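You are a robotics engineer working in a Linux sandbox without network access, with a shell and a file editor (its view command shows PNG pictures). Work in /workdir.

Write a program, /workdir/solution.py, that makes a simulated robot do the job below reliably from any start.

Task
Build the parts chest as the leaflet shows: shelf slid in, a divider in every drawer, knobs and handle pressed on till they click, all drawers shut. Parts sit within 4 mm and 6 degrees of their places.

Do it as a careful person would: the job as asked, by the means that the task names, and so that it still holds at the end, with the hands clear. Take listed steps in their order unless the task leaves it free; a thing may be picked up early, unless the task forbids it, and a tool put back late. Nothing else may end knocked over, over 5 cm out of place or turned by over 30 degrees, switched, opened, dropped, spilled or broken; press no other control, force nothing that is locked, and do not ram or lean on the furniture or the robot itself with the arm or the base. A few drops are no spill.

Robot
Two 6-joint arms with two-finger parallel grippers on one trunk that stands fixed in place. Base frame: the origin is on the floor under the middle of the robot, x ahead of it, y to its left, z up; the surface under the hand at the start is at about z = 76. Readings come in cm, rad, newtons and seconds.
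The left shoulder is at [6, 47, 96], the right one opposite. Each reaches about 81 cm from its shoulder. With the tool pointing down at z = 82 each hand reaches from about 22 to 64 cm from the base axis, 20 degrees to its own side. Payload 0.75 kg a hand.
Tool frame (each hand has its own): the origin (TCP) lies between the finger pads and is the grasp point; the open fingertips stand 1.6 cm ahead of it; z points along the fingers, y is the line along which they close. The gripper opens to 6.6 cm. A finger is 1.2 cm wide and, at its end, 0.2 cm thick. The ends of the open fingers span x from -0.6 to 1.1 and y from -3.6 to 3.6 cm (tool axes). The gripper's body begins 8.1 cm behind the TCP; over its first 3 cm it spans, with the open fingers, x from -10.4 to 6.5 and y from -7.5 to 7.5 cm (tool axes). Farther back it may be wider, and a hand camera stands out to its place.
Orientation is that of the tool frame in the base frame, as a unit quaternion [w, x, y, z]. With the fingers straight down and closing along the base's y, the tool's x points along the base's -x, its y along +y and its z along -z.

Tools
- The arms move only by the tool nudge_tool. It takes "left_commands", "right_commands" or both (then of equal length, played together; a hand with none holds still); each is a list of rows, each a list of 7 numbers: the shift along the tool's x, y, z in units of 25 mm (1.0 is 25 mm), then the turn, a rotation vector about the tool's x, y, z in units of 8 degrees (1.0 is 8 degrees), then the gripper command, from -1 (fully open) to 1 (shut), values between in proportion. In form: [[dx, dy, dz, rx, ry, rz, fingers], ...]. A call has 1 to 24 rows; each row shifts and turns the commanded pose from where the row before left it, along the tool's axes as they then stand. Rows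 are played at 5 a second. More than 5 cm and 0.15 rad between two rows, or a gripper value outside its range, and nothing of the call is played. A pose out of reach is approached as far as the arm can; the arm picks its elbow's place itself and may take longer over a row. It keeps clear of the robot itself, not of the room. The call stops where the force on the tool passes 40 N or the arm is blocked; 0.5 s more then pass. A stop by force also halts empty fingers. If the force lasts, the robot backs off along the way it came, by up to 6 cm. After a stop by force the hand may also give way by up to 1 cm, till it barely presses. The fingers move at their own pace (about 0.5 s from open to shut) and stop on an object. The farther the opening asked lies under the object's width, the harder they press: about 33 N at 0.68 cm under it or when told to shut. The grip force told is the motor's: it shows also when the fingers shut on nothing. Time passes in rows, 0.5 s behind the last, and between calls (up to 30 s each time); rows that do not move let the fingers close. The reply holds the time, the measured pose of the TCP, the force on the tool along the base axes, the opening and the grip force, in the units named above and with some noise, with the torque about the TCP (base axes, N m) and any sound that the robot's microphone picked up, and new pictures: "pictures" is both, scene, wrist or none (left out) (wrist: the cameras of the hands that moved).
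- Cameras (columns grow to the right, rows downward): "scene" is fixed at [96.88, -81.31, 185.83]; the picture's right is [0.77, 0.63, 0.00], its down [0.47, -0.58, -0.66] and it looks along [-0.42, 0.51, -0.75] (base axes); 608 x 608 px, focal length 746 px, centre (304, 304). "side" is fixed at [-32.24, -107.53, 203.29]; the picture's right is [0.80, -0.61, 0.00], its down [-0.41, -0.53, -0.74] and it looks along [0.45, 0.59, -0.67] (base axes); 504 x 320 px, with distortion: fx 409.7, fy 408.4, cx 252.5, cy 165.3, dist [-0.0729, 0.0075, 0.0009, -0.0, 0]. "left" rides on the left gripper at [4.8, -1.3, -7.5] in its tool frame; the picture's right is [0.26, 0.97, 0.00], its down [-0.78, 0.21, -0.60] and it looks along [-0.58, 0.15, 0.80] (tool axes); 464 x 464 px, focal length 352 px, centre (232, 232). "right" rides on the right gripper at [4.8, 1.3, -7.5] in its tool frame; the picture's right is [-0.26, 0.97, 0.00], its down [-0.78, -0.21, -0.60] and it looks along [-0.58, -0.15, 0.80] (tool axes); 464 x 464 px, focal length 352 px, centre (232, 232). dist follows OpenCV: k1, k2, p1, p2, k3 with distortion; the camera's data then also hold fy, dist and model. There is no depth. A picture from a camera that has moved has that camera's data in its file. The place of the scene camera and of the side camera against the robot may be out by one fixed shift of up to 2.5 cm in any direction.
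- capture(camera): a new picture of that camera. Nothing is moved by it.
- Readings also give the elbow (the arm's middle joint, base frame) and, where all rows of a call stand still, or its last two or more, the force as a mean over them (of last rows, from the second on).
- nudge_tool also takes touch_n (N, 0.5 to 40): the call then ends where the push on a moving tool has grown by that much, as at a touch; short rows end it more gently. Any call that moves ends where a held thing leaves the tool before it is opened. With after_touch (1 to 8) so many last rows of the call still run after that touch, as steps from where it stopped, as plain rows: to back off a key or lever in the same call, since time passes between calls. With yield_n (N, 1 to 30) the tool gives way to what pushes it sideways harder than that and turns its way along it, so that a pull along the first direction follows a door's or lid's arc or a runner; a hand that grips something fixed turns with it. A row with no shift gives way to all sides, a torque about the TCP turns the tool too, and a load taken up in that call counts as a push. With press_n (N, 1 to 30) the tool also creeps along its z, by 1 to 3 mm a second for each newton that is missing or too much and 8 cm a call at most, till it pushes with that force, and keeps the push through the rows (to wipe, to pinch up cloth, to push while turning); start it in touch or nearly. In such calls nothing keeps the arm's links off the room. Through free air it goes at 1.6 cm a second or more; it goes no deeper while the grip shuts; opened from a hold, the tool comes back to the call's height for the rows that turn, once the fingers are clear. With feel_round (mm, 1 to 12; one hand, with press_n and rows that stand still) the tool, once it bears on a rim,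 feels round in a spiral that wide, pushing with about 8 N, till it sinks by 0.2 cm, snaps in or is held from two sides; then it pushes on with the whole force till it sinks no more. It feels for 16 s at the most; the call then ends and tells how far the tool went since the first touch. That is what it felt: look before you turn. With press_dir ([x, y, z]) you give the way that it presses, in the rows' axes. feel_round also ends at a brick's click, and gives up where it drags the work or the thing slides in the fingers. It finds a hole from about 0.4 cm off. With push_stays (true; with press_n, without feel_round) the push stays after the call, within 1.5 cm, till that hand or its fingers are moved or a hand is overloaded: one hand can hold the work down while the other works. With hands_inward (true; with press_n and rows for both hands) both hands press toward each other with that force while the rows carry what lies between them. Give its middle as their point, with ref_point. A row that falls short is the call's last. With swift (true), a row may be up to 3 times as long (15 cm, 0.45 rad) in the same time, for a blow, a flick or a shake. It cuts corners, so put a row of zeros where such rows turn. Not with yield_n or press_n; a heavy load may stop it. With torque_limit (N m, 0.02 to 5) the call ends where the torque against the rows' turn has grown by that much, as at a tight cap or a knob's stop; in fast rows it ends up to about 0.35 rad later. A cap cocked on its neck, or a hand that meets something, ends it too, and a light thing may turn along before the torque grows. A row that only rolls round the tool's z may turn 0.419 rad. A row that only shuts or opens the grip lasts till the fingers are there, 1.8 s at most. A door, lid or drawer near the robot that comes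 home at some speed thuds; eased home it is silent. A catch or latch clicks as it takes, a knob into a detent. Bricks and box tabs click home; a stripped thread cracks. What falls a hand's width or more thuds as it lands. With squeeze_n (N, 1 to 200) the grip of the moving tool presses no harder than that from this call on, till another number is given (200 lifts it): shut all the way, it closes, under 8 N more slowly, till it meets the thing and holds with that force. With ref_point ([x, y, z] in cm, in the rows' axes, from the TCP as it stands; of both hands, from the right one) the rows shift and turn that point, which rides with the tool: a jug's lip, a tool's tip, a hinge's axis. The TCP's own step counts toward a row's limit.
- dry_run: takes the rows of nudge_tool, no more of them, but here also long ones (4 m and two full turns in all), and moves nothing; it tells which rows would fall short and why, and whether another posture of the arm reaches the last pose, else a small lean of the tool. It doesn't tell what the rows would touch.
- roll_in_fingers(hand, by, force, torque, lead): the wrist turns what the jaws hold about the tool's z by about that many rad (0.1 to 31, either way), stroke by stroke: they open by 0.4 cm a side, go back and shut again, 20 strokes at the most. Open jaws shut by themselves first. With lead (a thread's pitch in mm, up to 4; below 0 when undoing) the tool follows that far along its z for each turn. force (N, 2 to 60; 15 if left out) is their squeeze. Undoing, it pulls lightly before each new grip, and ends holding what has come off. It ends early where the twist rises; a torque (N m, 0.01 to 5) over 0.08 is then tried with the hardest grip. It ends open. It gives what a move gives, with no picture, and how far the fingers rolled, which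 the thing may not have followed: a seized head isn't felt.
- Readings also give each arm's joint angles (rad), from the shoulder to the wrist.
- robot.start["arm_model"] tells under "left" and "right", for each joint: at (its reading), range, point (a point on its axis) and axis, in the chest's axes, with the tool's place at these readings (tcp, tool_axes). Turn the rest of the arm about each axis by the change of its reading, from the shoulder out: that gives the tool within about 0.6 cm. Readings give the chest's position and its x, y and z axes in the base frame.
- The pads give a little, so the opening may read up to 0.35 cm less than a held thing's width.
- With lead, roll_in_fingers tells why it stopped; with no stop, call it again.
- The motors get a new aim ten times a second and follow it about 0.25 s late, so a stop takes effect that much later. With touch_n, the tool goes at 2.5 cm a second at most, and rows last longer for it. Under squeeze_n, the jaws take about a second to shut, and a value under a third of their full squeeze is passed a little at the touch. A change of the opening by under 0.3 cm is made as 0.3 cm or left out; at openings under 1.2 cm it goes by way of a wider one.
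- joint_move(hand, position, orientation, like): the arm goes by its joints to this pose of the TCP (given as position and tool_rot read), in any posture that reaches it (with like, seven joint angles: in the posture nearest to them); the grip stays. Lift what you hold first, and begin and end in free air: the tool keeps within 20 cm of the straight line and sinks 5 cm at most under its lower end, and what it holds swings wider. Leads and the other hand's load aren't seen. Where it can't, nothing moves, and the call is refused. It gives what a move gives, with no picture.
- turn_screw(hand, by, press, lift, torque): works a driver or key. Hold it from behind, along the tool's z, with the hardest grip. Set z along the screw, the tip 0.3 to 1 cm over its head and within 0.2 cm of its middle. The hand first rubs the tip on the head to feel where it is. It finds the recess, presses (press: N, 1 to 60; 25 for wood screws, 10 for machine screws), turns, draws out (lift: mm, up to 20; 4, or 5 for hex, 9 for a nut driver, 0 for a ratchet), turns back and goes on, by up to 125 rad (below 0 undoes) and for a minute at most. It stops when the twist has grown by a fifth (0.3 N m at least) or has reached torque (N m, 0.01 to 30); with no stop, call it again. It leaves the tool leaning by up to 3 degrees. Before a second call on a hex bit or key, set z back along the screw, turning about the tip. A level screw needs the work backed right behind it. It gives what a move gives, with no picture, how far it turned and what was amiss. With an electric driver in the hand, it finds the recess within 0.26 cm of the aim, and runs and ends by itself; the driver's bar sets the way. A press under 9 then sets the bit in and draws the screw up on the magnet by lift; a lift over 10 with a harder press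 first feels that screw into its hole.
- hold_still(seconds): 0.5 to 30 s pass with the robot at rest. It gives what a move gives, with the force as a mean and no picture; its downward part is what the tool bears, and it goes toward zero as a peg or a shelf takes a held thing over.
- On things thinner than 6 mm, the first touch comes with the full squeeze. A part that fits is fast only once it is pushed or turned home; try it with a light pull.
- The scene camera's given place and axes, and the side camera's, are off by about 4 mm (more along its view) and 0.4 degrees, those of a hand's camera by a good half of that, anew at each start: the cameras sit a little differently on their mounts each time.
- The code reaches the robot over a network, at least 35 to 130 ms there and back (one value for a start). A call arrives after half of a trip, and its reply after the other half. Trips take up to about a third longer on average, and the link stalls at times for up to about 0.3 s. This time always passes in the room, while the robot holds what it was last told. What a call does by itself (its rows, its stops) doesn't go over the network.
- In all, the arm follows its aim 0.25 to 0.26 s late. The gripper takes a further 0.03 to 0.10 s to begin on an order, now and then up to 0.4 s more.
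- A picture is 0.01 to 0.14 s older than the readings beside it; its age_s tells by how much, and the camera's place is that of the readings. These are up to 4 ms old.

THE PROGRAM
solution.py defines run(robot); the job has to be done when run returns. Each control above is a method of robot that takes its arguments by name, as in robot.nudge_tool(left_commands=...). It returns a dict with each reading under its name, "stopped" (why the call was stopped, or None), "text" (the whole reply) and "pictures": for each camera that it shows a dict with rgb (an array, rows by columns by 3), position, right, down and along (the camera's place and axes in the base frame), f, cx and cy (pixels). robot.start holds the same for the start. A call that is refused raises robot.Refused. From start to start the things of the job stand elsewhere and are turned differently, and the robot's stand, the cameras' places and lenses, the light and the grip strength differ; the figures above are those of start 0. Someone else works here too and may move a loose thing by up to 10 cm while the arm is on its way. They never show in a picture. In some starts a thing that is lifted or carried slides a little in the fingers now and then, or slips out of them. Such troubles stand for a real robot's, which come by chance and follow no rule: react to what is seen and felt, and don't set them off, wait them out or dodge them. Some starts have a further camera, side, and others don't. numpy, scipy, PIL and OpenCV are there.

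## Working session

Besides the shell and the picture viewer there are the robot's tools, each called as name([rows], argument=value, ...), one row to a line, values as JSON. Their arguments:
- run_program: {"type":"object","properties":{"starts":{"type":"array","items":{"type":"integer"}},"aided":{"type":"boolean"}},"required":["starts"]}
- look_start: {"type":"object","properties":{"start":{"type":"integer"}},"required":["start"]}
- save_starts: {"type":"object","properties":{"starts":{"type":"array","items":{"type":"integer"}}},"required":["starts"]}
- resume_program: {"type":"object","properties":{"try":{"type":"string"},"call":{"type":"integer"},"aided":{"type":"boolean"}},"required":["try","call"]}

Start 0 reads:
clock: 0.0
left_position: [34.27, 24.06, 109.72]
left_tool_rot: [-0.008, 0.001, 1.0, 0.006]
left_wrist_force: [0.2, 0.0, -0.5]
left_moment: [-0.02, -0.02, -0.03]
left_opening: 6.6
left_gripper_force: 0.0
left_joint angles: [0.682, 0.038, 0.0, 1.401, 0.0, 1.723, 0.681]
left_elbow: [11.5, 42.51, 125.79]
right_position: [33.95, -9.52, 103.56]
right_tool_rot: [-0.007, -0.004, 1.0, -0.009]
right_wrist_force: [-0.1, -0.4, 0.4]
right_moment: [-0.03, -0.01, 0.01]
right_opening: 6.6
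right_gripper_force: 0.0
right_joint angles: [0.93, 0.407, 0.0, 1.087, 0.0, 1.67, 0.923]
right_elbow: [16.41, -33.09, 121.21]
chest position: [0.01, 0.01, 95.99]
chest axes: [[1.0, 0.0, 0.0], [0.0, 1.0, 0.0], [0.0, 0.0, 1.0]]
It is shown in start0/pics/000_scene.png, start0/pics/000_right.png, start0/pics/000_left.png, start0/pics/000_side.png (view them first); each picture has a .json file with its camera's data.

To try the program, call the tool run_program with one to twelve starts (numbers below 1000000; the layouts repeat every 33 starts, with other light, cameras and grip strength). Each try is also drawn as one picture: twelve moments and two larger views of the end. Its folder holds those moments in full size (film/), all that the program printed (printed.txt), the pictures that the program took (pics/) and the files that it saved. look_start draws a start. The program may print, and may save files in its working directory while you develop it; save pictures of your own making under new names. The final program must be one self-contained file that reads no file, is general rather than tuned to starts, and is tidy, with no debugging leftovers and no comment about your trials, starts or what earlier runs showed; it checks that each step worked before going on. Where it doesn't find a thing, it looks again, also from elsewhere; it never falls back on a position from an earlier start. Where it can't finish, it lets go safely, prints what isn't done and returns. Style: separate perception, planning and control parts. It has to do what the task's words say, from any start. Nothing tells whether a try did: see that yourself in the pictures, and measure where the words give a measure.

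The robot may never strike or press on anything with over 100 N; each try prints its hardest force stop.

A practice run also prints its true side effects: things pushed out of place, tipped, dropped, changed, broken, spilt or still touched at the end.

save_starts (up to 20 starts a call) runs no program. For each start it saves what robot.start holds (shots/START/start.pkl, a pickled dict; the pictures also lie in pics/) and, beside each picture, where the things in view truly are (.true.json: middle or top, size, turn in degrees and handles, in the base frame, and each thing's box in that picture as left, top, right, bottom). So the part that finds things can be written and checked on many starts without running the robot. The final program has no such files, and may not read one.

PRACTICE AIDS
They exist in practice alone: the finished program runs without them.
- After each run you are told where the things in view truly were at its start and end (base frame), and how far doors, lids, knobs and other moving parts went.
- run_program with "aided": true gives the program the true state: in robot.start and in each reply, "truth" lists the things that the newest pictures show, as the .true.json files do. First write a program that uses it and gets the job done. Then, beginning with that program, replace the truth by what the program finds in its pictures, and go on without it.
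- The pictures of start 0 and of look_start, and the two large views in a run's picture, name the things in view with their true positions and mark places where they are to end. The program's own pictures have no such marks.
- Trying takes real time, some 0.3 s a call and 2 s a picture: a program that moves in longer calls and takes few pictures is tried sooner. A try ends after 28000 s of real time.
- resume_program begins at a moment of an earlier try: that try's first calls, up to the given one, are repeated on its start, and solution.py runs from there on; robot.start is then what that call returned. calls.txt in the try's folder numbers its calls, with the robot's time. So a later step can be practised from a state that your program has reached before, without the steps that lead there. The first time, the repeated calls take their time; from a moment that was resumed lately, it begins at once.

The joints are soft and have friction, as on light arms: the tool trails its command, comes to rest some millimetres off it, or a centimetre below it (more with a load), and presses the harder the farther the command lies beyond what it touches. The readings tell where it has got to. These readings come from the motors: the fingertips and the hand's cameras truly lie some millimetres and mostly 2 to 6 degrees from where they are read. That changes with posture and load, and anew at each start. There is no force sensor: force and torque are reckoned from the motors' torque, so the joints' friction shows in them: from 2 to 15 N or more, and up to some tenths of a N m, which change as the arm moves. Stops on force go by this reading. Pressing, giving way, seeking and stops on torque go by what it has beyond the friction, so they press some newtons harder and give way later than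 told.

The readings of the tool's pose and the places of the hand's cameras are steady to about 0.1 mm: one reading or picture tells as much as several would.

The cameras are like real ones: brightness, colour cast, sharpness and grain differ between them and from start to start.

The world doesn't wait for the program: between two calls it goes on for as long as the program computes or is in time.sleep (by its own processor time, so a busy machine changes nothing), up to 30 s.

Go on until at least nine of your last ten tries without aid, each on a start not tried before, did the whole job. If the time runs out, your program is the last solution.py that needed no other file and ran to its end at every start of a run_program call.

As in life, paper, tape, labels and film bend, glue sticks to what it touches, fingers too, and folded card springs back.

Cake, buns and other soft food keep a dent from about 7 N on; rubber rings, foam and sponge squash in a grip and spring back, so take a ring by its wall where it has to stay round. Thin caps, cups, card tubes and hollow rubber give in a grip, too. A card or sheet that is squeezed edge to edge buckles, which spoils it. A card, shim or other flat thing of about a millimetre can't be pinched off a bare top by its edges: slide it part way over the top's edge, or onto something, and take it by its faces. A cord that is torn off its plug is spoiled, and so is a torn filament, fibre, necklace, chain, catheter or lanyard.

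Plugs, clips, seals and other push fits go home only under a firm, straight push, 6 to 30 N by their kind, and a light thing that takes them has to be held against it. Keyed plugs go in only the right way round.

```bash
cd /workdir; ls -laR . | head -50; nproc; free -g; python3 -c "import cv2, numpy, scipy, PIL; print(cv2.__version__, numpy.__version__, scipy.__version__, PIL.__version__)"; python3 --version; pip list 2>/dev/null | head -80
```

```text
.:
total 16
drwxr-xr-x  4 agent agent 4096 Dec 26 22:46 .
drwxr-xr-x 22 root  root  4096 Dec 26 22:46 ..
drwxr-xr-x  2 agent agent 4096 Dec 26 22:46 pics
drwxr-xr-x  3 agent agent 4096 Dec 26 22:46 start0

./pics:
total 8
drwxr-xr-x 2 agent agent 4096 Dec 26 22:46 .
drwxr-xr-x 4 agent agent 4096 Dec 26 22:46 ..

./start0:
total 12
drwxr-xr-x 3 agent agent 4096 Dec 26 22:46 .
drwxr-xr-x 4 agent agent 4096 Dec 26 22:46 ..
drwxr-xr-x 2 agent agent 4096 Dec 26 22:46 pics

./start0/pics:
total 1468
drwxr-xr-x 2 agent agent   4096 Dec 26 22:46 .
drwxr-xr-x 3 agent agent   4096 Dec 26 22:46 ..
-rw-r--r-- 1 agent agent    196 Jan  1  1970 000_left.json
-rw-r--r-- 1 agent agent 283479 Jan  1  1970 000_left.png
-rw-r--r-- 1 agent agent    197 Jan  1  1970 000_right.json
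-rw-r--r-- 1 agent agent 337864 Jan  1  1970 000_right.png
-rw-r--r-- 1 agent agent    194 Jan  1  1970 000_scene.json
-rw-r--r-- 1 agent agent 591233 Jan  1  1970 000_scene.png
-rw-r--r-- 1 agent agent    275 Jan  1  1970 000_side.json
-rw-r--r-- 1 agent agent 257231 Jan  1  1970 000_side.png
2
               total        used        free      shared  buff/cache   available
Mem:               3           0           3           0           0           3
Swap:              0           0           0
4.12.0 2.3.5 1.16.1 12.3.0
Python 3.13.15
```

View /workdir/start0/pics/000_scene.png

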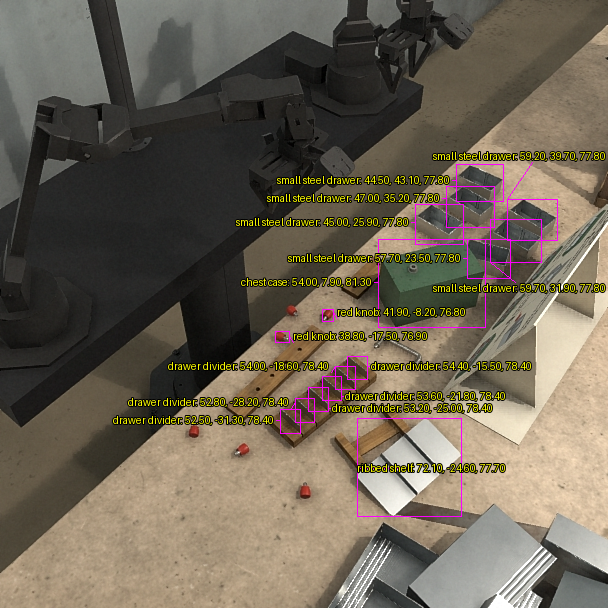

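View /workdir/start0/pics/000_right.png

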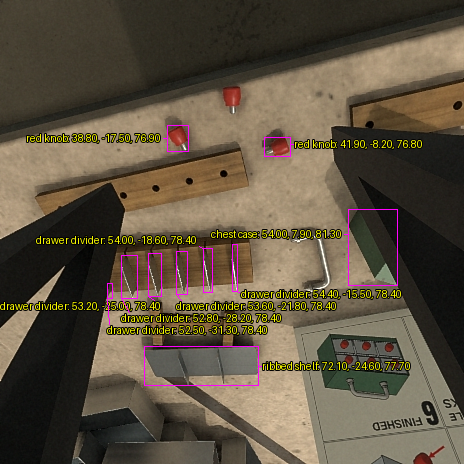

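View /workdir/start0/pics/000_left.png

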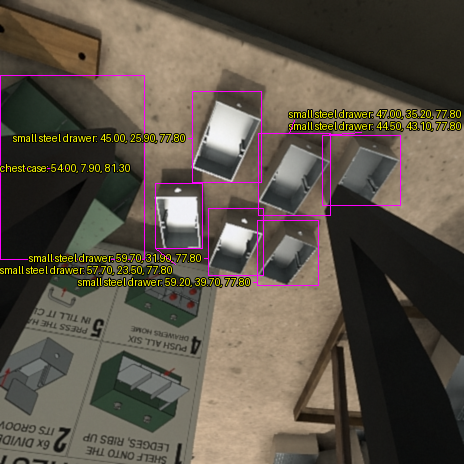

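View /workdir/start0/pics/000_side.png

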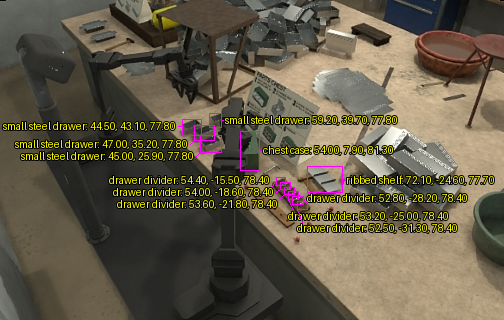

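save_starts(starts=[0,1,2,3,4,5,6,7,8,9,10,11,12,13,14,15,16,17,18,19])

```text
shots/0: start.pkl, pics/000_scene.true.json, pics/000_right.true.json, pics/000_left.true.json, pics/000_side.true.json
shots/1: start.pkl, pics/000_scene.true.json, pics/000_right.true.json, pics/000_left.true.json, pics/000_side.true.json
shots/2: start.pkl, pics/000_scene.true.json, pics/000_right.true.json, pics/000_left.true.json, pics/000_side.true.json
shots/3: start.pkl, pics/000_scene.true.json, pics/000_right.true.json, pics/000_left.true.json, pics/000_side.true.json
shots/4: start.pkl, pics/000_scene.true.json, pics/000_right.true.json, pics/000_left.true.json, pics/000_side.true.json
shots/5: start.pkl, pics/000_scene.true.json, pics/000_right.true.json, pics/000_left.true.json, pics/000_side.true.json
shots/6: start.pkl, pics/000_scene.true.json, pics/000_right.true.json, pics/000_left.true.json, pics/000_side.true.json
shots/7: start.pkl, pics/000_scene.true.json, pics/000_right.true.json, pics/000_left.true.json, pics/000_side.true.json
shots/8: start.pkl, pics/000_scene.true.json, pics/000_right.true.json, pics/000_left.true.json, pics/000_side.true.json
shots/9: start.pkl, pics/000_scene.true.json, pics/000_right.true.json, pics/000_left.true.json, pics/000_side.true.json
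shots/10: start.pkl, pics/000_scene.true.json, pics/000_right.true.json, pics/000_left.true.json, pics/000_side.true.json
shots/11: start.pkl, pics/000_scene.true.json, pics/000_right.true.json, pics/000_left.true.json, pics/000_side.true.json
shots/12: start.pkl, pics/000_scene.true.json, pics/000_right.true.json, pics/000_left.true.json, pics/000_side.true.json
shots/13: start.pkl, pics/000_scene.true.json, pics/000_right.true.json, pics/000_left.true.json, pics/000_side.true.json
shots/14: start.pkl, pics/000_scene.true.json, pics/000_right.true.json, pics/000_left.true.json, pics/000_side.true.json
shots/15: start.pkl, pics/000_scene.true.json, pics/000_right.true.json, pics/000_left.true.json, pics/000_side.true.json
shots/16: start.pkl, pics/000_scene.true.json, pics/000_right.true.json, pics/000_left.true.json, pics/000_side.true.json
shots/17: start.pkl, pics/000_scene.true.json, pics/000_right.true.json, pics/000_left.true.json, pics/000_side.true.json
shots/18: start.pkl, pics/000_scene.true.json, pics/000_right.true.json, pics/000_left.true.json, pics/000_side.true.json
shots/19: start.pkl, pics/000_scene.true.json, pics/000_right.true.json, pics/000_left.true.json, pics/000_side.true.json
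```

```bash
cd /workdir; for f in start0/pics/*.json; do echo $f; cat $f; echo; done; python3 -m pip list 2>/dev/null; python3 -c "help('modules')" 2>/dev/null | tail -80; which gcc g++ cc clang
```

```text
start0/pics/000_left.json
{"position": [29.59, 22.54, 117.28], "right": [-0.2545, 0.9669, 0.0178], "down": [0.7846, 0.1957, 0.5884], "along": [0.5654, 0.1637, -0.8084], "f": 352.2, "cx": 232.0, "cy": 232.0, "age_s": 0.015}
start0/pics/000_right.json
{"position": [29.25, -8.15, 110.88], "right": [0.2492, 0.9683, -0.0191], "down": [0.7846, -0.1902, 0.5901], "along": [0.5677, -0.1621, -0.8071], "f": 352.2, "cx": 232.0, "cy": 232.0, "age_s": 0.02}
start0/pics/000_scene.json
{"position": [96.88, -81.31, 185.83], "right": [0.7744, 0.6327, 0.0], "down": [0.4747, -0.581, -0.6612], "along": [-0.4183, 0.512, -0.7502], "f": 746.3, "cx": 304.0, "cy": 304.0, "age_s": 0.042}
start0/pics/000_side.json
{"position": [-32.24, -107.53, 203.29], "right": [0.7958, -0.6055, 0.0], "down": [-0.4058, -0.5334, -0.7422], "along": [0.4494, 0.5906, -0.6702], "f": 409.7, "cx": 252.5, "cy": 165.3, "fy": 408.4, "dist": [-0.0729, 0.0075, 0.0009, -0.0, 0], "model": "radial", "age_s": 0.044}
__future__          _string             fileinput           resource
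__hello__           _strptime           fnmatch             rlcompleter
__phello__          _struct             fractions           robot_link
_abc                _suggestions        fsspec              runpy
_aix_support        _symtable           ftplib              sched
_android_support    _sysconfig          functools           scipy
_apple_support      _sysconfigdata__linux_x86_64-linux-gnu gc                  secrets
_ast                _testbuffer         genericpath         select
_asyncio            _testcapi           getopt              selectors
_bisect             _testclinic         getpass             shelve
_blake2             _testclinic_limited gettext             shlex
_bz2                _testexternalinspection glfw                shutil
_codecs             _testimportmultiple glob                signal
_codecs_cn          _testinternalcapi   graphlib            site
_codecs_hk          _testlimitedcapi    grp                 smtplib
_codecs_iso2022     _testmultiphase     gzip                socket
_codecs_jp          _testsinglephase    hashlib             socketserver
_codecs_kr          _thread             heapq               sqlite3
_codecs_tw          _threading_local    hmac                sre_compile
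_collections        _tokenize           html                sre_constants
_collections_abc    _tracemalloc        http                sre_parse
_colorize           _typing             idlelib             ssl
_compat_pickle      _uuid               imaplib             stat
_compression        _warnings           importlib           statistics
_contextvars        _weakref            importlib_resources string
_csv                _weakrefset         inspect             stringprep
_ctypes             _xxtestfuzz         io                  struct
_ctypes_test        _zoneinfo           ipaddress           subprocess
_curses             abc                 itertools           symtable
_curses_panel       absl                json                sys
_datetime           antigravity         keyword             sysconfig
_dbm                argparse            linecache           syslog
_decimal            array               locale              tabnanny
_elementtree        ast                 logging             tarfile
_functools          asyncio             lzma                tempfile
_gdbm               atexit              mailbox             termios
_hashlib            base64              marshal             test
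_heapq              bdb                 math                textwrap
_imp                binascii            mimetypes           this
_interpchannels     bisect              mmap                threading
_interpqueues       builtins            modulefinder        time
_interpreters       bz2                 mujoco              timeit
_io                 cProfile            multiprocessing     tkinter
_ios_support        calendar            netrc               token
_json               cmath               ntpath              tokenize
_locale             cmd                 nturl2path          tomllib
_lsprof             code                numbers             trace
_lzma               codecs              numpy               traceback
_markupbase         codeop              opcode              tracemalloc
_md5                collections         operator            tty
_multibytecodec     colorsys            optparse            turtle
_multiprocessing    compileall          os                  turtledemo
_opcode             concurrent          pathlib             types
_opcode_metadata    configparser        pdb                 typing
_operator           contextlib          pickle              typing_extensions
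_osx_support        contextvars         pickletools         unicodedata
_pickle             copy                pkgutil             unittest
_posixshmem         copyreg             platform            urllib
_posixsubprocess    csv                 plistlib            uuid
_py_abc             ctypes              poplib              venv
_pydatetime         curses              posix               warnings
_pydecimal          cv2                 posixpath           wave
_pyio               dataclasses         pprint              weakref
_pylong             datetime            profile             webbrowser
_pyrepl             dbm                 pstats              wsgiref
_queue              decimal             pty                 xml
_random             difflib             pwd                 xmlrpc
_sha1               dis                 py_compile          xxlimited
_sha2               doctest             pyclbr              xxlimited_35
_sha3               email               pydoc               xxsubtype
_signal             encodings           pydoc_data          zipapp
_sitebuiltins       ensurepip           pyexpat             zipfile
_socket             enum                queue               zipimport
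_sqlite3            errno               quopri              zipp
_sre                etils               random              zlib
_ssl                faulthandler        re                  zoneinfo

Enter any module name to get more help.  Or, type "modules spam" to search
for modules whose name or summary contain the string "spam".
which: no gcc in (/usr/local/sbin:/usr/local/bin:/usr/sbin:/usr/bin:/sbin:/bin)
which: no g++ in (/usr/local/sbin:/usr/local/bin:/usr/sbin:/usr/bin:/sbin:/bin)
which: no cc in (/usr/local/sbin:/usr/local/bin:/usr/sbin:/usr/bin:/sbin:/bin)
which: no clang in (/usr/local/sbin:/usr/local/bin:/usr/sbin:/usr/bin:/sbin:/bin)
```

```bash
cd /workdir; ls -R shots/0 shots/1; for c in scene right left side; do echo $c; cat shots/0/pics/000_$c.true.json; echo; done; python3 -c "
import pickle
s=pickle.load(open('shots/0/start.pkl','rb'))
for k,v in s.items():
    if k=='pictures':
        for c,p in v.items():
            print(c,{a:(b if a!='rgb' else b.shape) for a,b in p.items()})
    else: print(k,':',v)
"
```

```text
shots/0:
pics
start.pkl

shots/0/pics:
000_left.json
000_left.png
000_left.true.json
000_right.json
000_right.png
000_right.true.json
000_scene.json
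000_scene.png
000_scene.true.json
000_side.json
000_side.png
000_side.true.json

shots/1:
pics
start.pkl

shots/1/pics:
000_left.json
000_left.png
000_left.true.json
000_right.json
000_right.png
000_right.true.json
000_scene.json
000_scene.png
000_scene.true.json
000_side.json
000_side.png
000_side.true.json
scene
{"time_s": 0.0, "things": [{"name": "chest case", "centre": [54.0, 7.9, 81.3], "size": [17.0, 8.9, 10.7], "yaw": -122.0, "tilt": 0, "foot_top_z": [76.0, 86.7], "box": [378, 239, 485, 327]}, {"name": "ribbed shelf", "centre": [72.1, -24.6, 77.7], "size": [16.4, 8.4, 1.5], "yaw": 81.0, "tilt": 11, "foot_top_z": [76.1, 79.2], "box": [357, 418, 461, 516]}, {"name": "small steel drawer", "centre": [44.5, 43.1, 77.8], "size": [5.2, 3.6, 8.4], "yaw": -90.0, "tilt": 90, "foot_top_z": [76.0, 79.6], "box": [456, 164, 503, 201]}, {"name": "drawer divider", "centre": [54.4, -15.5, 78.4], "size": [0.2, 4.7, 3.2], "yaw": -97.0, "tilt": 0, "foot_top_z": [76.8, 80.0], "box": [347, 356, 367, 379]}, {"name": "small steel drawer", "centre": [47.0, 35.2, 77.8], "size": [5.2, 3.6, 8.4], "yaw": -96.0, "tilt": 90, "foot_top_z": [76.0, 79.6], "box": [446, 186, 494, 227]}, {"name": "drawer divider", "centre": [54.0, -18.6, 78.4], "size": [0.2, 4.7, 3.2], "yaw": -97.0, "tilt": 0, "foot_top_z": [76.8, 80.0], "box": [335, 366, 355, 389]}, {"name": "small steel drawer", "centre": [45.0, 25.9, 77.8], "size": [5.2, 3.6, 8.4], "yaw": -94.0, "tilt": 90, "foot_top_z": [76.0, 79.6], "box": [415, 204, 463, 244]}, {"name": "drawer divider", "centre": [53.6, -21.8, 78.4], "size": [0.2, 4.7, 3.2], "yaw": -97.0, "tilt": 0, "foot_top_z": [76.8, 80.0], "box": [322, 376, 341, 400]}, {"name": "small steel drawer", "centre": [59.2, 39.7, 77.8], "size": [5.2, 3.6, 8.4], "yaw": -97.0, "tilt": 90, "foot_top_z":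 [76.0, 79.6], "box": [507, 199, 557, 240]}, {"name": "drawer divider", "centre": [53.2, -25.0, 78.4], "size": [0.2, 4.7, 3.2], "yaw": -97.0, "tilt": 0, "foot_top_z": [76.8, 80.0], "box": [308, 387, 328, 411]}, {"name": "small steel drawer", "centre": [59.7, 31.9, 77.8], "size": [5.2, 3.6, 8.4], "yaw": -91.0, "tilt": 90, "foot_top_z": [76.0, 79.6], "box": [490, 219, 541, 262]}, {"name": "drawer divider", "centre": [52.8, -28.2, 78.4], "size": [0.2, 4.7, 3.2], "yaw": -97.0, "tilt": 0, "foot_top_z": [76.8, 80.0], "box": [295, 398, 314, 422]}, {"name": "small steel drawer", "centre": [57.7, 23.5, 77.8], "size": [5.2, 3.6, 8.4], "yaw": -71.0, "tilt": 90, "foot_top_z": [76.0, 79.6], "box": [467, 239, 510, 278]}, {"name": "drawer divider", "centre": [52.5, -31.3, 78.4], "size": [0.2, 4.7, 3.2], "yaw": -97.0, "tilt": 0, "foot_top_z": [76.8, 80.0], "box": [280, 409, 300, 433]}, {"name": "red knob", "centre": [41.9, -8.2, 76.8], "size": [1.7, 1.7, 2.4], "yaw": 175.0, "tilt": 92, "foot_top_z": [75.8, 77.9], "box": [322, 309, 333, 321]}, {"name": "red knob", "centre": [38.8, -17.5, 76.9], "size": [1.7, 1.7, 2.4], "yaw": -167.0, "tilt": 92, "foot_top_z": [76.0, 77.8], "box": [275, 331, 289, 342]}]}
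right
{"time_s": 0.0, "things": [{"name": "chest case", "centre": [54.0, 7.9, 81.3], "size": [17.0, 8.9, 10.7], "yaw": -122.0, "tilt": 0, "foot_top_z": [76.0, 86.7], "box": [348, 209, 397, 285]}, {"name": "ribbed shelf", "centre": [72.1, -24.6, 77.7], "size": [16.4, 8.4, 1.5], "yaw": 81.0, "tilt": 11, "foot_top_z": [76.1, 79.2], "box": [144, 346, 258, 385]}, {"name": "small steel drawer", "centre": [44.5, 43.1, 77.8], "size": [5.2, 3.6, 8.4], "yaw": -90.0, "tilt": 90, "foot_top_z": [76.0, 79.6]}, {"name": "drawer divider", "centre": [54.4, -15.5, 78.4], "size": [0.2, 4.7, 3.2], "yaw": -97.0, "tilt": 0, "foot_top_z": [76.8, 80.0], "box": [232, 244, 237, 291]}, {"name": "small steel drawer", "centre": [47.0, 35.2, 77.8], "size": [5.2, 3.6, 8.4], "yaw": -96.0, "tilt": 90, "foot_top_z": [76.0, 79.6]}, {"name": "drawer divider", "centre": [54.0, -18.6, 78.4], "size": [0.2, 4.7, 3.2], "yaw": -97.0, "tilt": 0, "foot_top_z": [76.8, 80.0], "box": [203, 248, 212, 292]}, {"name": "small steel drawer", "centre": [45.0, 25.9, 77.8], "size": [5.2, 3.6, 8.4], "yaw": -94.0, "tilt": 90, "foot_top_z": [76.0, 79.6]}, {"name": "drawer divider", "centre": [53.6, -21.8, 78.4], "size": [0.2, 4.7, 3.2], "yaw": -97.0, "tilt": 0, "foot_top_z": [76.8, 80.0], "box": [176, 251, 187, 294]}, {"name": "small steel drawer", "centre": [59.2, 39.7, 77.8], "size": [5.2, 3.6, 8.4], "yaw": -97.0, "tilt": 90, "foot_top_z": [76.0, 79.6]}, {"name": "drawer divider", "centre": [53.2, -25.0, 78.4], "size": [0.2, 4.7, 3.2], "yaw": -97.0, "tilt": 0, "foot_top_z": [76.8, 80.0], "box": [148, 253, 161, 296]}, {"name": "small steel drawer", "centre": [59.7, 31.9, 77.8], "size": [5.2, 3.6, 8.4], "yaw": -91.0, "tilt": 90, "foot_top_z": [76.0, 79.6]}, {"name": "drawer divider", "centre": [52.8, -28.2, 78.4], "size": [0.2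, 4.7, 3.2], "yaw": -97.0, "tilt": 0, "foot_top_z": [76.8, 80.0], "box": [121, 255, 137, 298]}, {"name": "small steel drawer", "centre": [57.7, 23.5, 77.8], "size": [5.2, 3.6, 8.4], "yaw": -71.0, "tilt": 90, "foot_top_z": [76.0, 79.6]}, {"name": "drawer divider", "centre": [52.5, -31.3, 78.4], "size": [0.2, 4.7, 3.2], "yaw": -97.0, "tilt": 0, "foot_top_z": [76.8, 80.0], "box": [107, 283, 112, 298]}, {"name": "red knob", "centre": [41.9, -8.2, 76.8], "size": [1.7, 1.7, 2.4], "yaw": 175.0, "tilt": 92, "foot_top_z": [75.8, 77.9], "box": [264, 137, 290, 156]}, {"name": "red knob", "centre": [38.8, -17.5, 76.9], "size": [1.7, 1.7, 2.4], "yaw": -167.0, "tilt": 92, "foot_top_z": [76.0, 77.8], "box": [167, 125, 188, 151]}]}
left
{"time_s": 0.0, "things": [{"name": "chest case", "centre": [54.0, 7.9, 81.3], "size": [17.0, 8.9, 10.7], "yaw": -122.0, "tilt": 0, "foot_top_z": [76.0, 86.7], "box": [0, 75, 144, 259]}, {"name": "ribbed shelf", "centre": [72.1, -24.6, 77.7], "size": [16.4, 8.4, 1.5], "yaw": 81.0, "tilt": 11, "foot_top_z": [76.1, 79.2]}, {"name": "small steel drawer", "centre": [44.5, 43.1, 77.8], "size": [5.2, 3.6, 8.4], "yaw": -90.0, "tilt": 90, "foot_top_z": [76.0, 79.6], "box": [322, 135, 400, 205]}, {"name": "drawer divider", "centre": [54.4, -15.5, 78.4], "size": [0.2, 4.7, 3.2], "yaw": -97.0, "tilt": 0, "foot_top_z": [76.8, 80.0]}, {"name": "small steel drawer", "centre": [47.0, 35.2, 77.8], "size": [5.2, 3.6, 8.4], "yaw": -96.0, "tilt": 90, "foot_top_z": [76.0, 79.6], "box": [258, 133, 330, 215]}, {"name": "drawer divider", "centre": [54.0, -18.6, 78.4], "size": [0.2, 4.7, 3.2], "yaw": -97.0, "tilt": 0, "foot_top_z": [76.8, 80.0]}, {"name": "small steel drawer", "centre": [45.0, 25.9, 77.8], "size": [5.2, 3.6, 8.4], "yaw": -94.0, "tilt": 90, "foot_top_z": [76.0,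 79.6], "box": [192, 91, 261, 182]}, {"name": "drawer divider", "centre": [53.6, -21.8, 78.4], "size": [0.2, 4.7, 3.2], "yaw": -97.0, "tilt": 0, "foot_top_z": [76.8, 80.0]}, {"name": "small steel drawer", "centre": [59.2, 39.7, 77.8], "size": [5.2, 3.6, 8.4], "yaw": -97.0, "tilt": 90, "foot_top_z": [76.0, 79.6], "box": [257, 220, 318, 285]}, {"name": "drawer divider", "centre": [53.2, -25.0, 78.4], "size": [0.2, 4.7, 3.2], "yaw": -97.0, "tilt": 0, "foot_top_z": [76.8, 80.0]}, {"name": "small steel drawer", "centre": [59.7, 31.9, 77.8], "size": [5.2, 3.6, 8.4], "yaw": -91.0, "tilt": 90, "foot_top_z": [76.0, 79.6], "box": [208, 208, 263, 275]}, {"name": "drawer divider", "centre": [52.8, -28.2, 78.4], "size": [0.2, 4.7, 3.2], "yaw": -97.0, "tilt": 0, "foot_top_z": [76.8, 80.0]}, {"name": "small steel drawer", "centre": [57.7, 23.5, 77.8], "size": [5.2, 3.6, 8.4], "yaw": -71.0, "tilt": 90, "foot_top_z": [76.0, 79.6], "box": [155, 183, 202, 248]}, {"name": "drawer divider", "centre": [52.5, -31.3, 78.4], "size": [0.2, 4.7, 3.2], "yaw": -97.0, "tilt": 0, "foot_top_z": [76.8, 80.0]}, {"name": "red knob", "centre": [41.9, -8.2, 76.8], "size": [1.7, 1.7, 2.4], "yaw": 175.0, "tilt": 92, "foot_top_z": [75.8, 77.9]}, {"name": "red knob", "centre": [38.8, -17.5, 76.9], "size": [1.7, 1.7, 2.4], "yaw": -167.0, "tilt": 92, "foot_top_z": [76.0, 77.8]}]}
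side
{"time_s": 0.0, "things": [{"name": "chest case", "centre": [54.0, 7.9, 81.3], "size": [17.0, 8.9, 10.7], "yaw": -122.0, "tilt": 0, "foot_top_z": [76.0, 86.7], "box": [240, 131, 259, 170]}, {"name": "ribbed shelf", "centre": [72.1, -24.6, 77.7], "size": [16.4, 8.4, 1.5], "yaw": 81.0, "tilt": 11, "foot_top_z": [76.1, 79.2], "box": [307, 166, 342, 192]}, {"name": "small steel drawer", "centre": [44.5, 43.1, 77.8], "size": [5.2, 3.6, 8.4], "yaw": -90.0, "tilt": 90, "foot_top_z": [76.0, 79.6], "box": [182, 119, 201, 135]}, {"name": "drawer divider", "centre": [54.4, -15.5, 78.4], "size": [0.2, 4.7, 3.2], "yaw": -97.0, "tilt": 0, "foot_top_z": [76.8, 80.0], "box": [276, 177, 285, 185]}, {"name": "small steel drawer", "centre": [47.0, 35.2, 77.8], "size": [5.2, 3.6, 8.4], "yaw": -96.0, "tilt": 90, "foot_top_z": [76.0, 79.6], "box": [194, 125, 214, 140]}, {"name": "drawer divider", "centre": [54.0, -18.6, 78.4], "size": [0.2, 4.7, 3.2], "yaw": -97.0, "tilt": 0, "foot_top_z": [76.8, 80.0], "box": [280, 182, 290, 189]}, {"name": "small steel drawer", "centre": [45.0, 25.9, 77.8], "size": [5.2, 3.6, 8.4], "yaw": -94.0, "tilt": 90, "foot_top_z": [76.0, 79.6], "box": [200, 135, 221, 152]}, {"name": "drawer divider", "centre": [53.6, -21.8, 78.4], "size": [0.2, 4.7, 3.2], "yaw": -97.0, "tilt": 0, "foot_top_z": [76.8, 80.0], "box": [284, 187, 294, 194]}, {"name": "small steel drawer", "centre": [59.2, 39.7, 77.8], "size": [5.2, 3.6, 8.4], "yaw": -97.0, "tilt": 90, "foot_top_z": [76.0, 79.6], "box": [209, 113, 221, 127]}, {"name": "drawer divider", "centre": [53.2, -25.0, 78.4], "size": [0.2, 4.7, 3.2], "yaw": -97.0, "tilt": 0, "foot_top_z": [76.8, 80.0], "box": [288, 191, 298, 199]}, {"name": "small steel drawer", "centre": [59.7, 31.9, 77.8], "size": [5.2, 3.6, 8.4], "yaw": -91.0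, "tilt": 90, "foot_top_z": [76.0, 79.6]}, {"name": "drawer divider", "centre": [52.8, -28.2, 78.4], "size": [0.2, 4.7, 3.2], "yaw": -97.0, "tilt": 0, "foot_top_z": [76.8, 80.0], "box": [292, 196, 303, 204]}, {"name": "small steel drawer", "centre": [57.7, 23.5, 77.8], "size": [5.2, 3.6, 8.4], "yaw": -71.0, "tilt": 90, "foot_top_z": [76.0, 79.6]}, {"name": "drawer divider", "centre": [52.5, -31.3, 78.4], "size": [0.2, 4.7, 3.2], "yaw": -97.0, "tilt": 0, "foot_top_z": [76.8, 80.0], "box": [297, 201, 307, 209]}, {"name": "red knob", "centre": [41.9, -8.2, 76.8], "size": [1.7, 1.7, 2.4], "yaw": 175.0, "tilt": 92, "foot_top_z": [75.8, 77.9]}, {"name": "red knob", "centre": [38.8, -17.5, 76.9], "size": [1.7, 1.7, 2.4], "yaw": -167.0, "tilt": 92, "foot_top_z": [76.0, 77.8]}]}
stopped : None
text : clock: 0.0
left_position: [34.27, 24.06, 109.72]
left_tool_rot: [-0.008, 0.001, 1.0, 0.006]
left_wrist_force: [0.2, 0.0, -0.5]
left_moment: [-0.02, -0.02, -0.03]
left_opening: 6.6
left_gripper_force: 0.0
left_joint angles: [0.682, 0.038, 0.0, 1.401, 0.0, 1.723, 0.681]
left_elbow: [11.5, 42.51, 125.79]
right_position: [33.95, -9.52, 103.56]
right_tool_rot: [-0.007, -0.004, 1.0, -0.009]
right_wrist_force: [-0.1, -0.4, 0.4]
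right_moment: [-0.03, -0.01, 0.01]
right_opening: 6.6
right_gripper_force: 0.0
right_joint angles: [0.93, 0.407, 0.0, 1.087, 0.0, 1.67, 0.923]
right_elbow: [16.41, -33.09, 121.21]
chest position: [0.01, 0.01, 95.99]
chest axes: [[1.0, 0.0, 0.0], [0.0, 1.0, 0.0], [0.0, 0.0, 1.0]]
clock : 0.0
left_position : [34.27, 24.06, 109.72]
left_tool_rot : [-0.008, 0.001, 1.0, 0.006]
left_wrist_force : [0.2, 0.0, -0.5]
left_moment : [-0.02, -0.02, -0.03]
left_opening : 6.6
left_gripper_force : 0.0
left_joint angles : [0.682, 0.038, 0.0, 1.401, 0.0, 1.723, 0.681]
left_elbow : [11.5, 42.51, 125.79]
right_position : [33.95, -9.52, 103.56]
right_tool_rot : [-0.007, -0.004, 1.0, -0.009]
right_wrist_force : [-0.1, -0.4, 0.4]
right_moment : [-0.03, -0.01, 0.01]
right_opening : 6.6
right_gripper_force : 0.0
right_joint angles : [0.93, 0.407, 0.0, 1.087, 0.0, 1.67, 0.923]
right_elbow : [16.41, -33.09, 121.21]
chest position : [0.01, 0.01, 95.99]
chest axes : [[1.0, 0.0, 0.0], [0.0, 1.0, 0.0], [0.0, 0.0, 1.0]]
scene {'position': array([ 96.88, -81.31, 185.83]), 'right': array([0.7744, 0.6327, 0.    ]), 'down': array([ 0.4747, -0.581 , -0.6612]), 'along': array([-0.4183,  0.512 , -0.7502]), 'f': 746.3, 'cx': 304.0, 'cy': 304.0, 'age_s': 0.042, 'rgb': (608, 608, 3)}
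right {'position': array([ 29.25,  -8.15, 110.88]), 'right': array([ 0.2492,  0.9683, -0.0191]), 'down': array([ 0.7846, -0.1902,  0.5901]), 'along': array([ 0.5677, -0.1621, -0.8071]), 'f': 352.2, 'cx': 232.0, 'cy': 232.0, 'age_s': 0.02, 'rgb': (464, 464, 3)}
left {'position': array([ 29.59,  22.54, 117.28]), 'right': array([-0.2545,  0.9669,  0.0178]), 'down': array([0.7846, 0.1957, 0.5884]), 'along': array([ 0.5654,  0.1637, -0.8084]), 'f': 352.2, 'cx': 232.0, 'cy': 232.0, 'age_s': 0.015, 'rgb': (464, 464, 3)}
side {'position': array([ -32.24, -107.53,  203.29]), 'right': array([ 0.7958, -0.6055,  0.    ]), 'down': array([-0.4058, -0.5334, -0.7422]), 'along': array([ 0.4494,  0.5906, -0.6702]), 'f': 409.7, 'cx': 252.5, 'cy': 165.3, 'fy': 408.4, 'dist': array([-0.0729,  0.0075,  0.0009, -0.    ,  0.    ]), 'model': 'radial', 'age_s': 0.044, 'rgb': (320, 504, 3)}
arm_model : {'left': {'at': [0.68225, 0.03787, 0.0, 1.40132, 0.00017, 1.72316, 0.67981], 'range': [[-3.05433, 3.05433], [-1.81514, 1.22173], [0.0, 0.0], [0.03491, 3.10669], [-3.05433, 3.05433], [-1.8326, 2.19911], [-3.05433, 3.05433]], 'point': [[6.0, 47.0, -4.8], [6.0, 47.0, 0.0], [6.0, 47.0, 0.0], [11.5, 42.53, 29.75], [26.89, 30.03, 32.38], [34.58, 23.78, 33.69], [34.41, 23.92, 23.22]], 'axis': [[0.0, 0.0, -1.0], [0.6305, 0.7762, 0.0], [0.0, 0.0, 0.0], [0.6305, 0.7762, 0.0], [-0.7695, 0.6251, -0.1313], [0.6305, 0.7762, -0.0001], [0.0162, -0.013, 0.9998]], 'slides': [False, False, False, False, False, False, False], 'tcp': [34.27, 24.04, 13.72], 'tool_axes': [[-0.9999, 0.0015, 0.0154], [0.0017, 0.9999, 0.013], [-0.0154, 0.013, -0.9998]]}, 'right': {'at': [0.93026, 0.40596, 0.0, 1.08769, 0.00035, 1.6708, 0.92258], 'range': [[-3.05433, 3.05433], [-1.81514, 1.22173], [0.0, 0.0], [0.03491, 3.10669], [-3.05433, 3.05433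], [-1.8326, 2.19911], [-3.05433, 3.05433]], 'point': [[6.0, -47.0, -4.81], [6.0, -47.0, 0.0], [6.0, -47.0, 0.0], [16.35, -33.11, 25.21], [28.27, -17.13, 26.75], [34.23, -9.13, 27.52], [34.08, -9.32, 17.05]], 'axis': [[0.0, 0.0, 1.0], [-0.8018, 0.5976, 0.0], [0.0, 0.0, 0.0], [-0.8018, 0.5976, 0.0], [0.5958, 0.7994, 0.077], [-0.8018, 0.5976, 0.0003], [-0.0139, -0.0182, -0.9997]], 'slides': [False, False, False, False, False, False, False], 'tcp': [33.95, -9.5, 7.55], 'tool_axes': [[-0.9999, -0.0069, 0.0133], [-0.0071, 0.9998, -0.0181], [-0.0131, -0.0182, -0.9997]]}}
```

save_starts(starts=[20,21,22,23,24,25,26,27,28,29,30,31,32])

```text
shots/20: start.pkl, pics/000_scene.true.json, pics/000_right.true.json, pics/000_left.true.json, pics/000_side.true.json
shots/21: start.pkl, pics/000_scene.true.json, pics/000_right.true.json, pics/000_left.true.json, pics/000_side.true.json
shots/22: start.pkl, pics/000_scene.true.json, pics/000_right.true.json, pics/000_left.true.json, pics/000_side.true.json
shots/23: start.pkl, pics/000_scene.true.json, pics/000_right.true.json, pics/000_left.true.json, pics/000_side.true.json
shots/24: start.pkl, pics/000_scene.true.json, pics/000_right.true.json, pics/000_left.true.json, pics/000_side.true.json
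shots/25: start.pkl, pics/000_scene.true.json, pics/000_right.true.json, pics/000_left.true.json, pics/000_side.true.json
shots/26: start.pkl, pics/000_scene.true.json, pics/000_right.true.json, pics/000_left.true.json, pics/000_side.true.json
shots/27: start.pkl, pics/000_scene.true.json, pics/000_right.true.json, pics/000_left.true.json, pics/000_side.true.json
shots/28: start.pkl, pics/000_scene.true.json, pics/000_right.true.json, pics/000_left.true.json, pics/000_side.true.json
shots/29: start.pkl, pics/000_scene.true.json, pics/000_right.true.json, pics/000_left.true.json, pics/000_side.true.json
shots/30: start.pkl, pics/000_scene.true.json, pics/000_right.true.json, pics/000_left.true.json, pics/000_side.true.json
shots/31: start.pkl, pics/000_scene.true.json, pics/000_right.true.json, pics/000_left.true.json, pics/000_side.true.json
shots/32: start.pkl, pics/000_scene.true.json, pics/000_right.true.json, pics/000_left.true.json, pics/000_side.true.json
```

```bash
mkdir -p /workdir/dev /workdir/v; cd /workdir; cat > dev/crop.py <<'E'
import sys, cv2
def crop(src,out,x0=0,y0=0,x1=None,y1=None,s=3,rot=0):
    im=cv2.imread(src)
    im=im[y0:y1,x0:x1]
    im=cv2.resize(im,None,fx=s,fy=s,interpolation=cv2.INTER_CUBIC)
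    if rot: im=cv2.rotate(im,cv2.ROTATE_180)
    cv2.imwrite(out,im)
if __name__=='__main__':
    a=sys.argv
    crop(a[1],a[2],*[int(v) for v in a[3:7]],s=float(a[7]),rot=len(a)>8)
E
python3 dev/crop.py shots/0/pics/000_scene.png v/a.png 170 140 608 540 3
python3 dev/crop.py shots/0/pics/000_left.png v/b.png 0 0 464 464 2.5 r
python3 dev/crop.py shots/0/pics/000_right.png v/c.png 0 0 464 464 2.5 r
```

```text
(no output)
```

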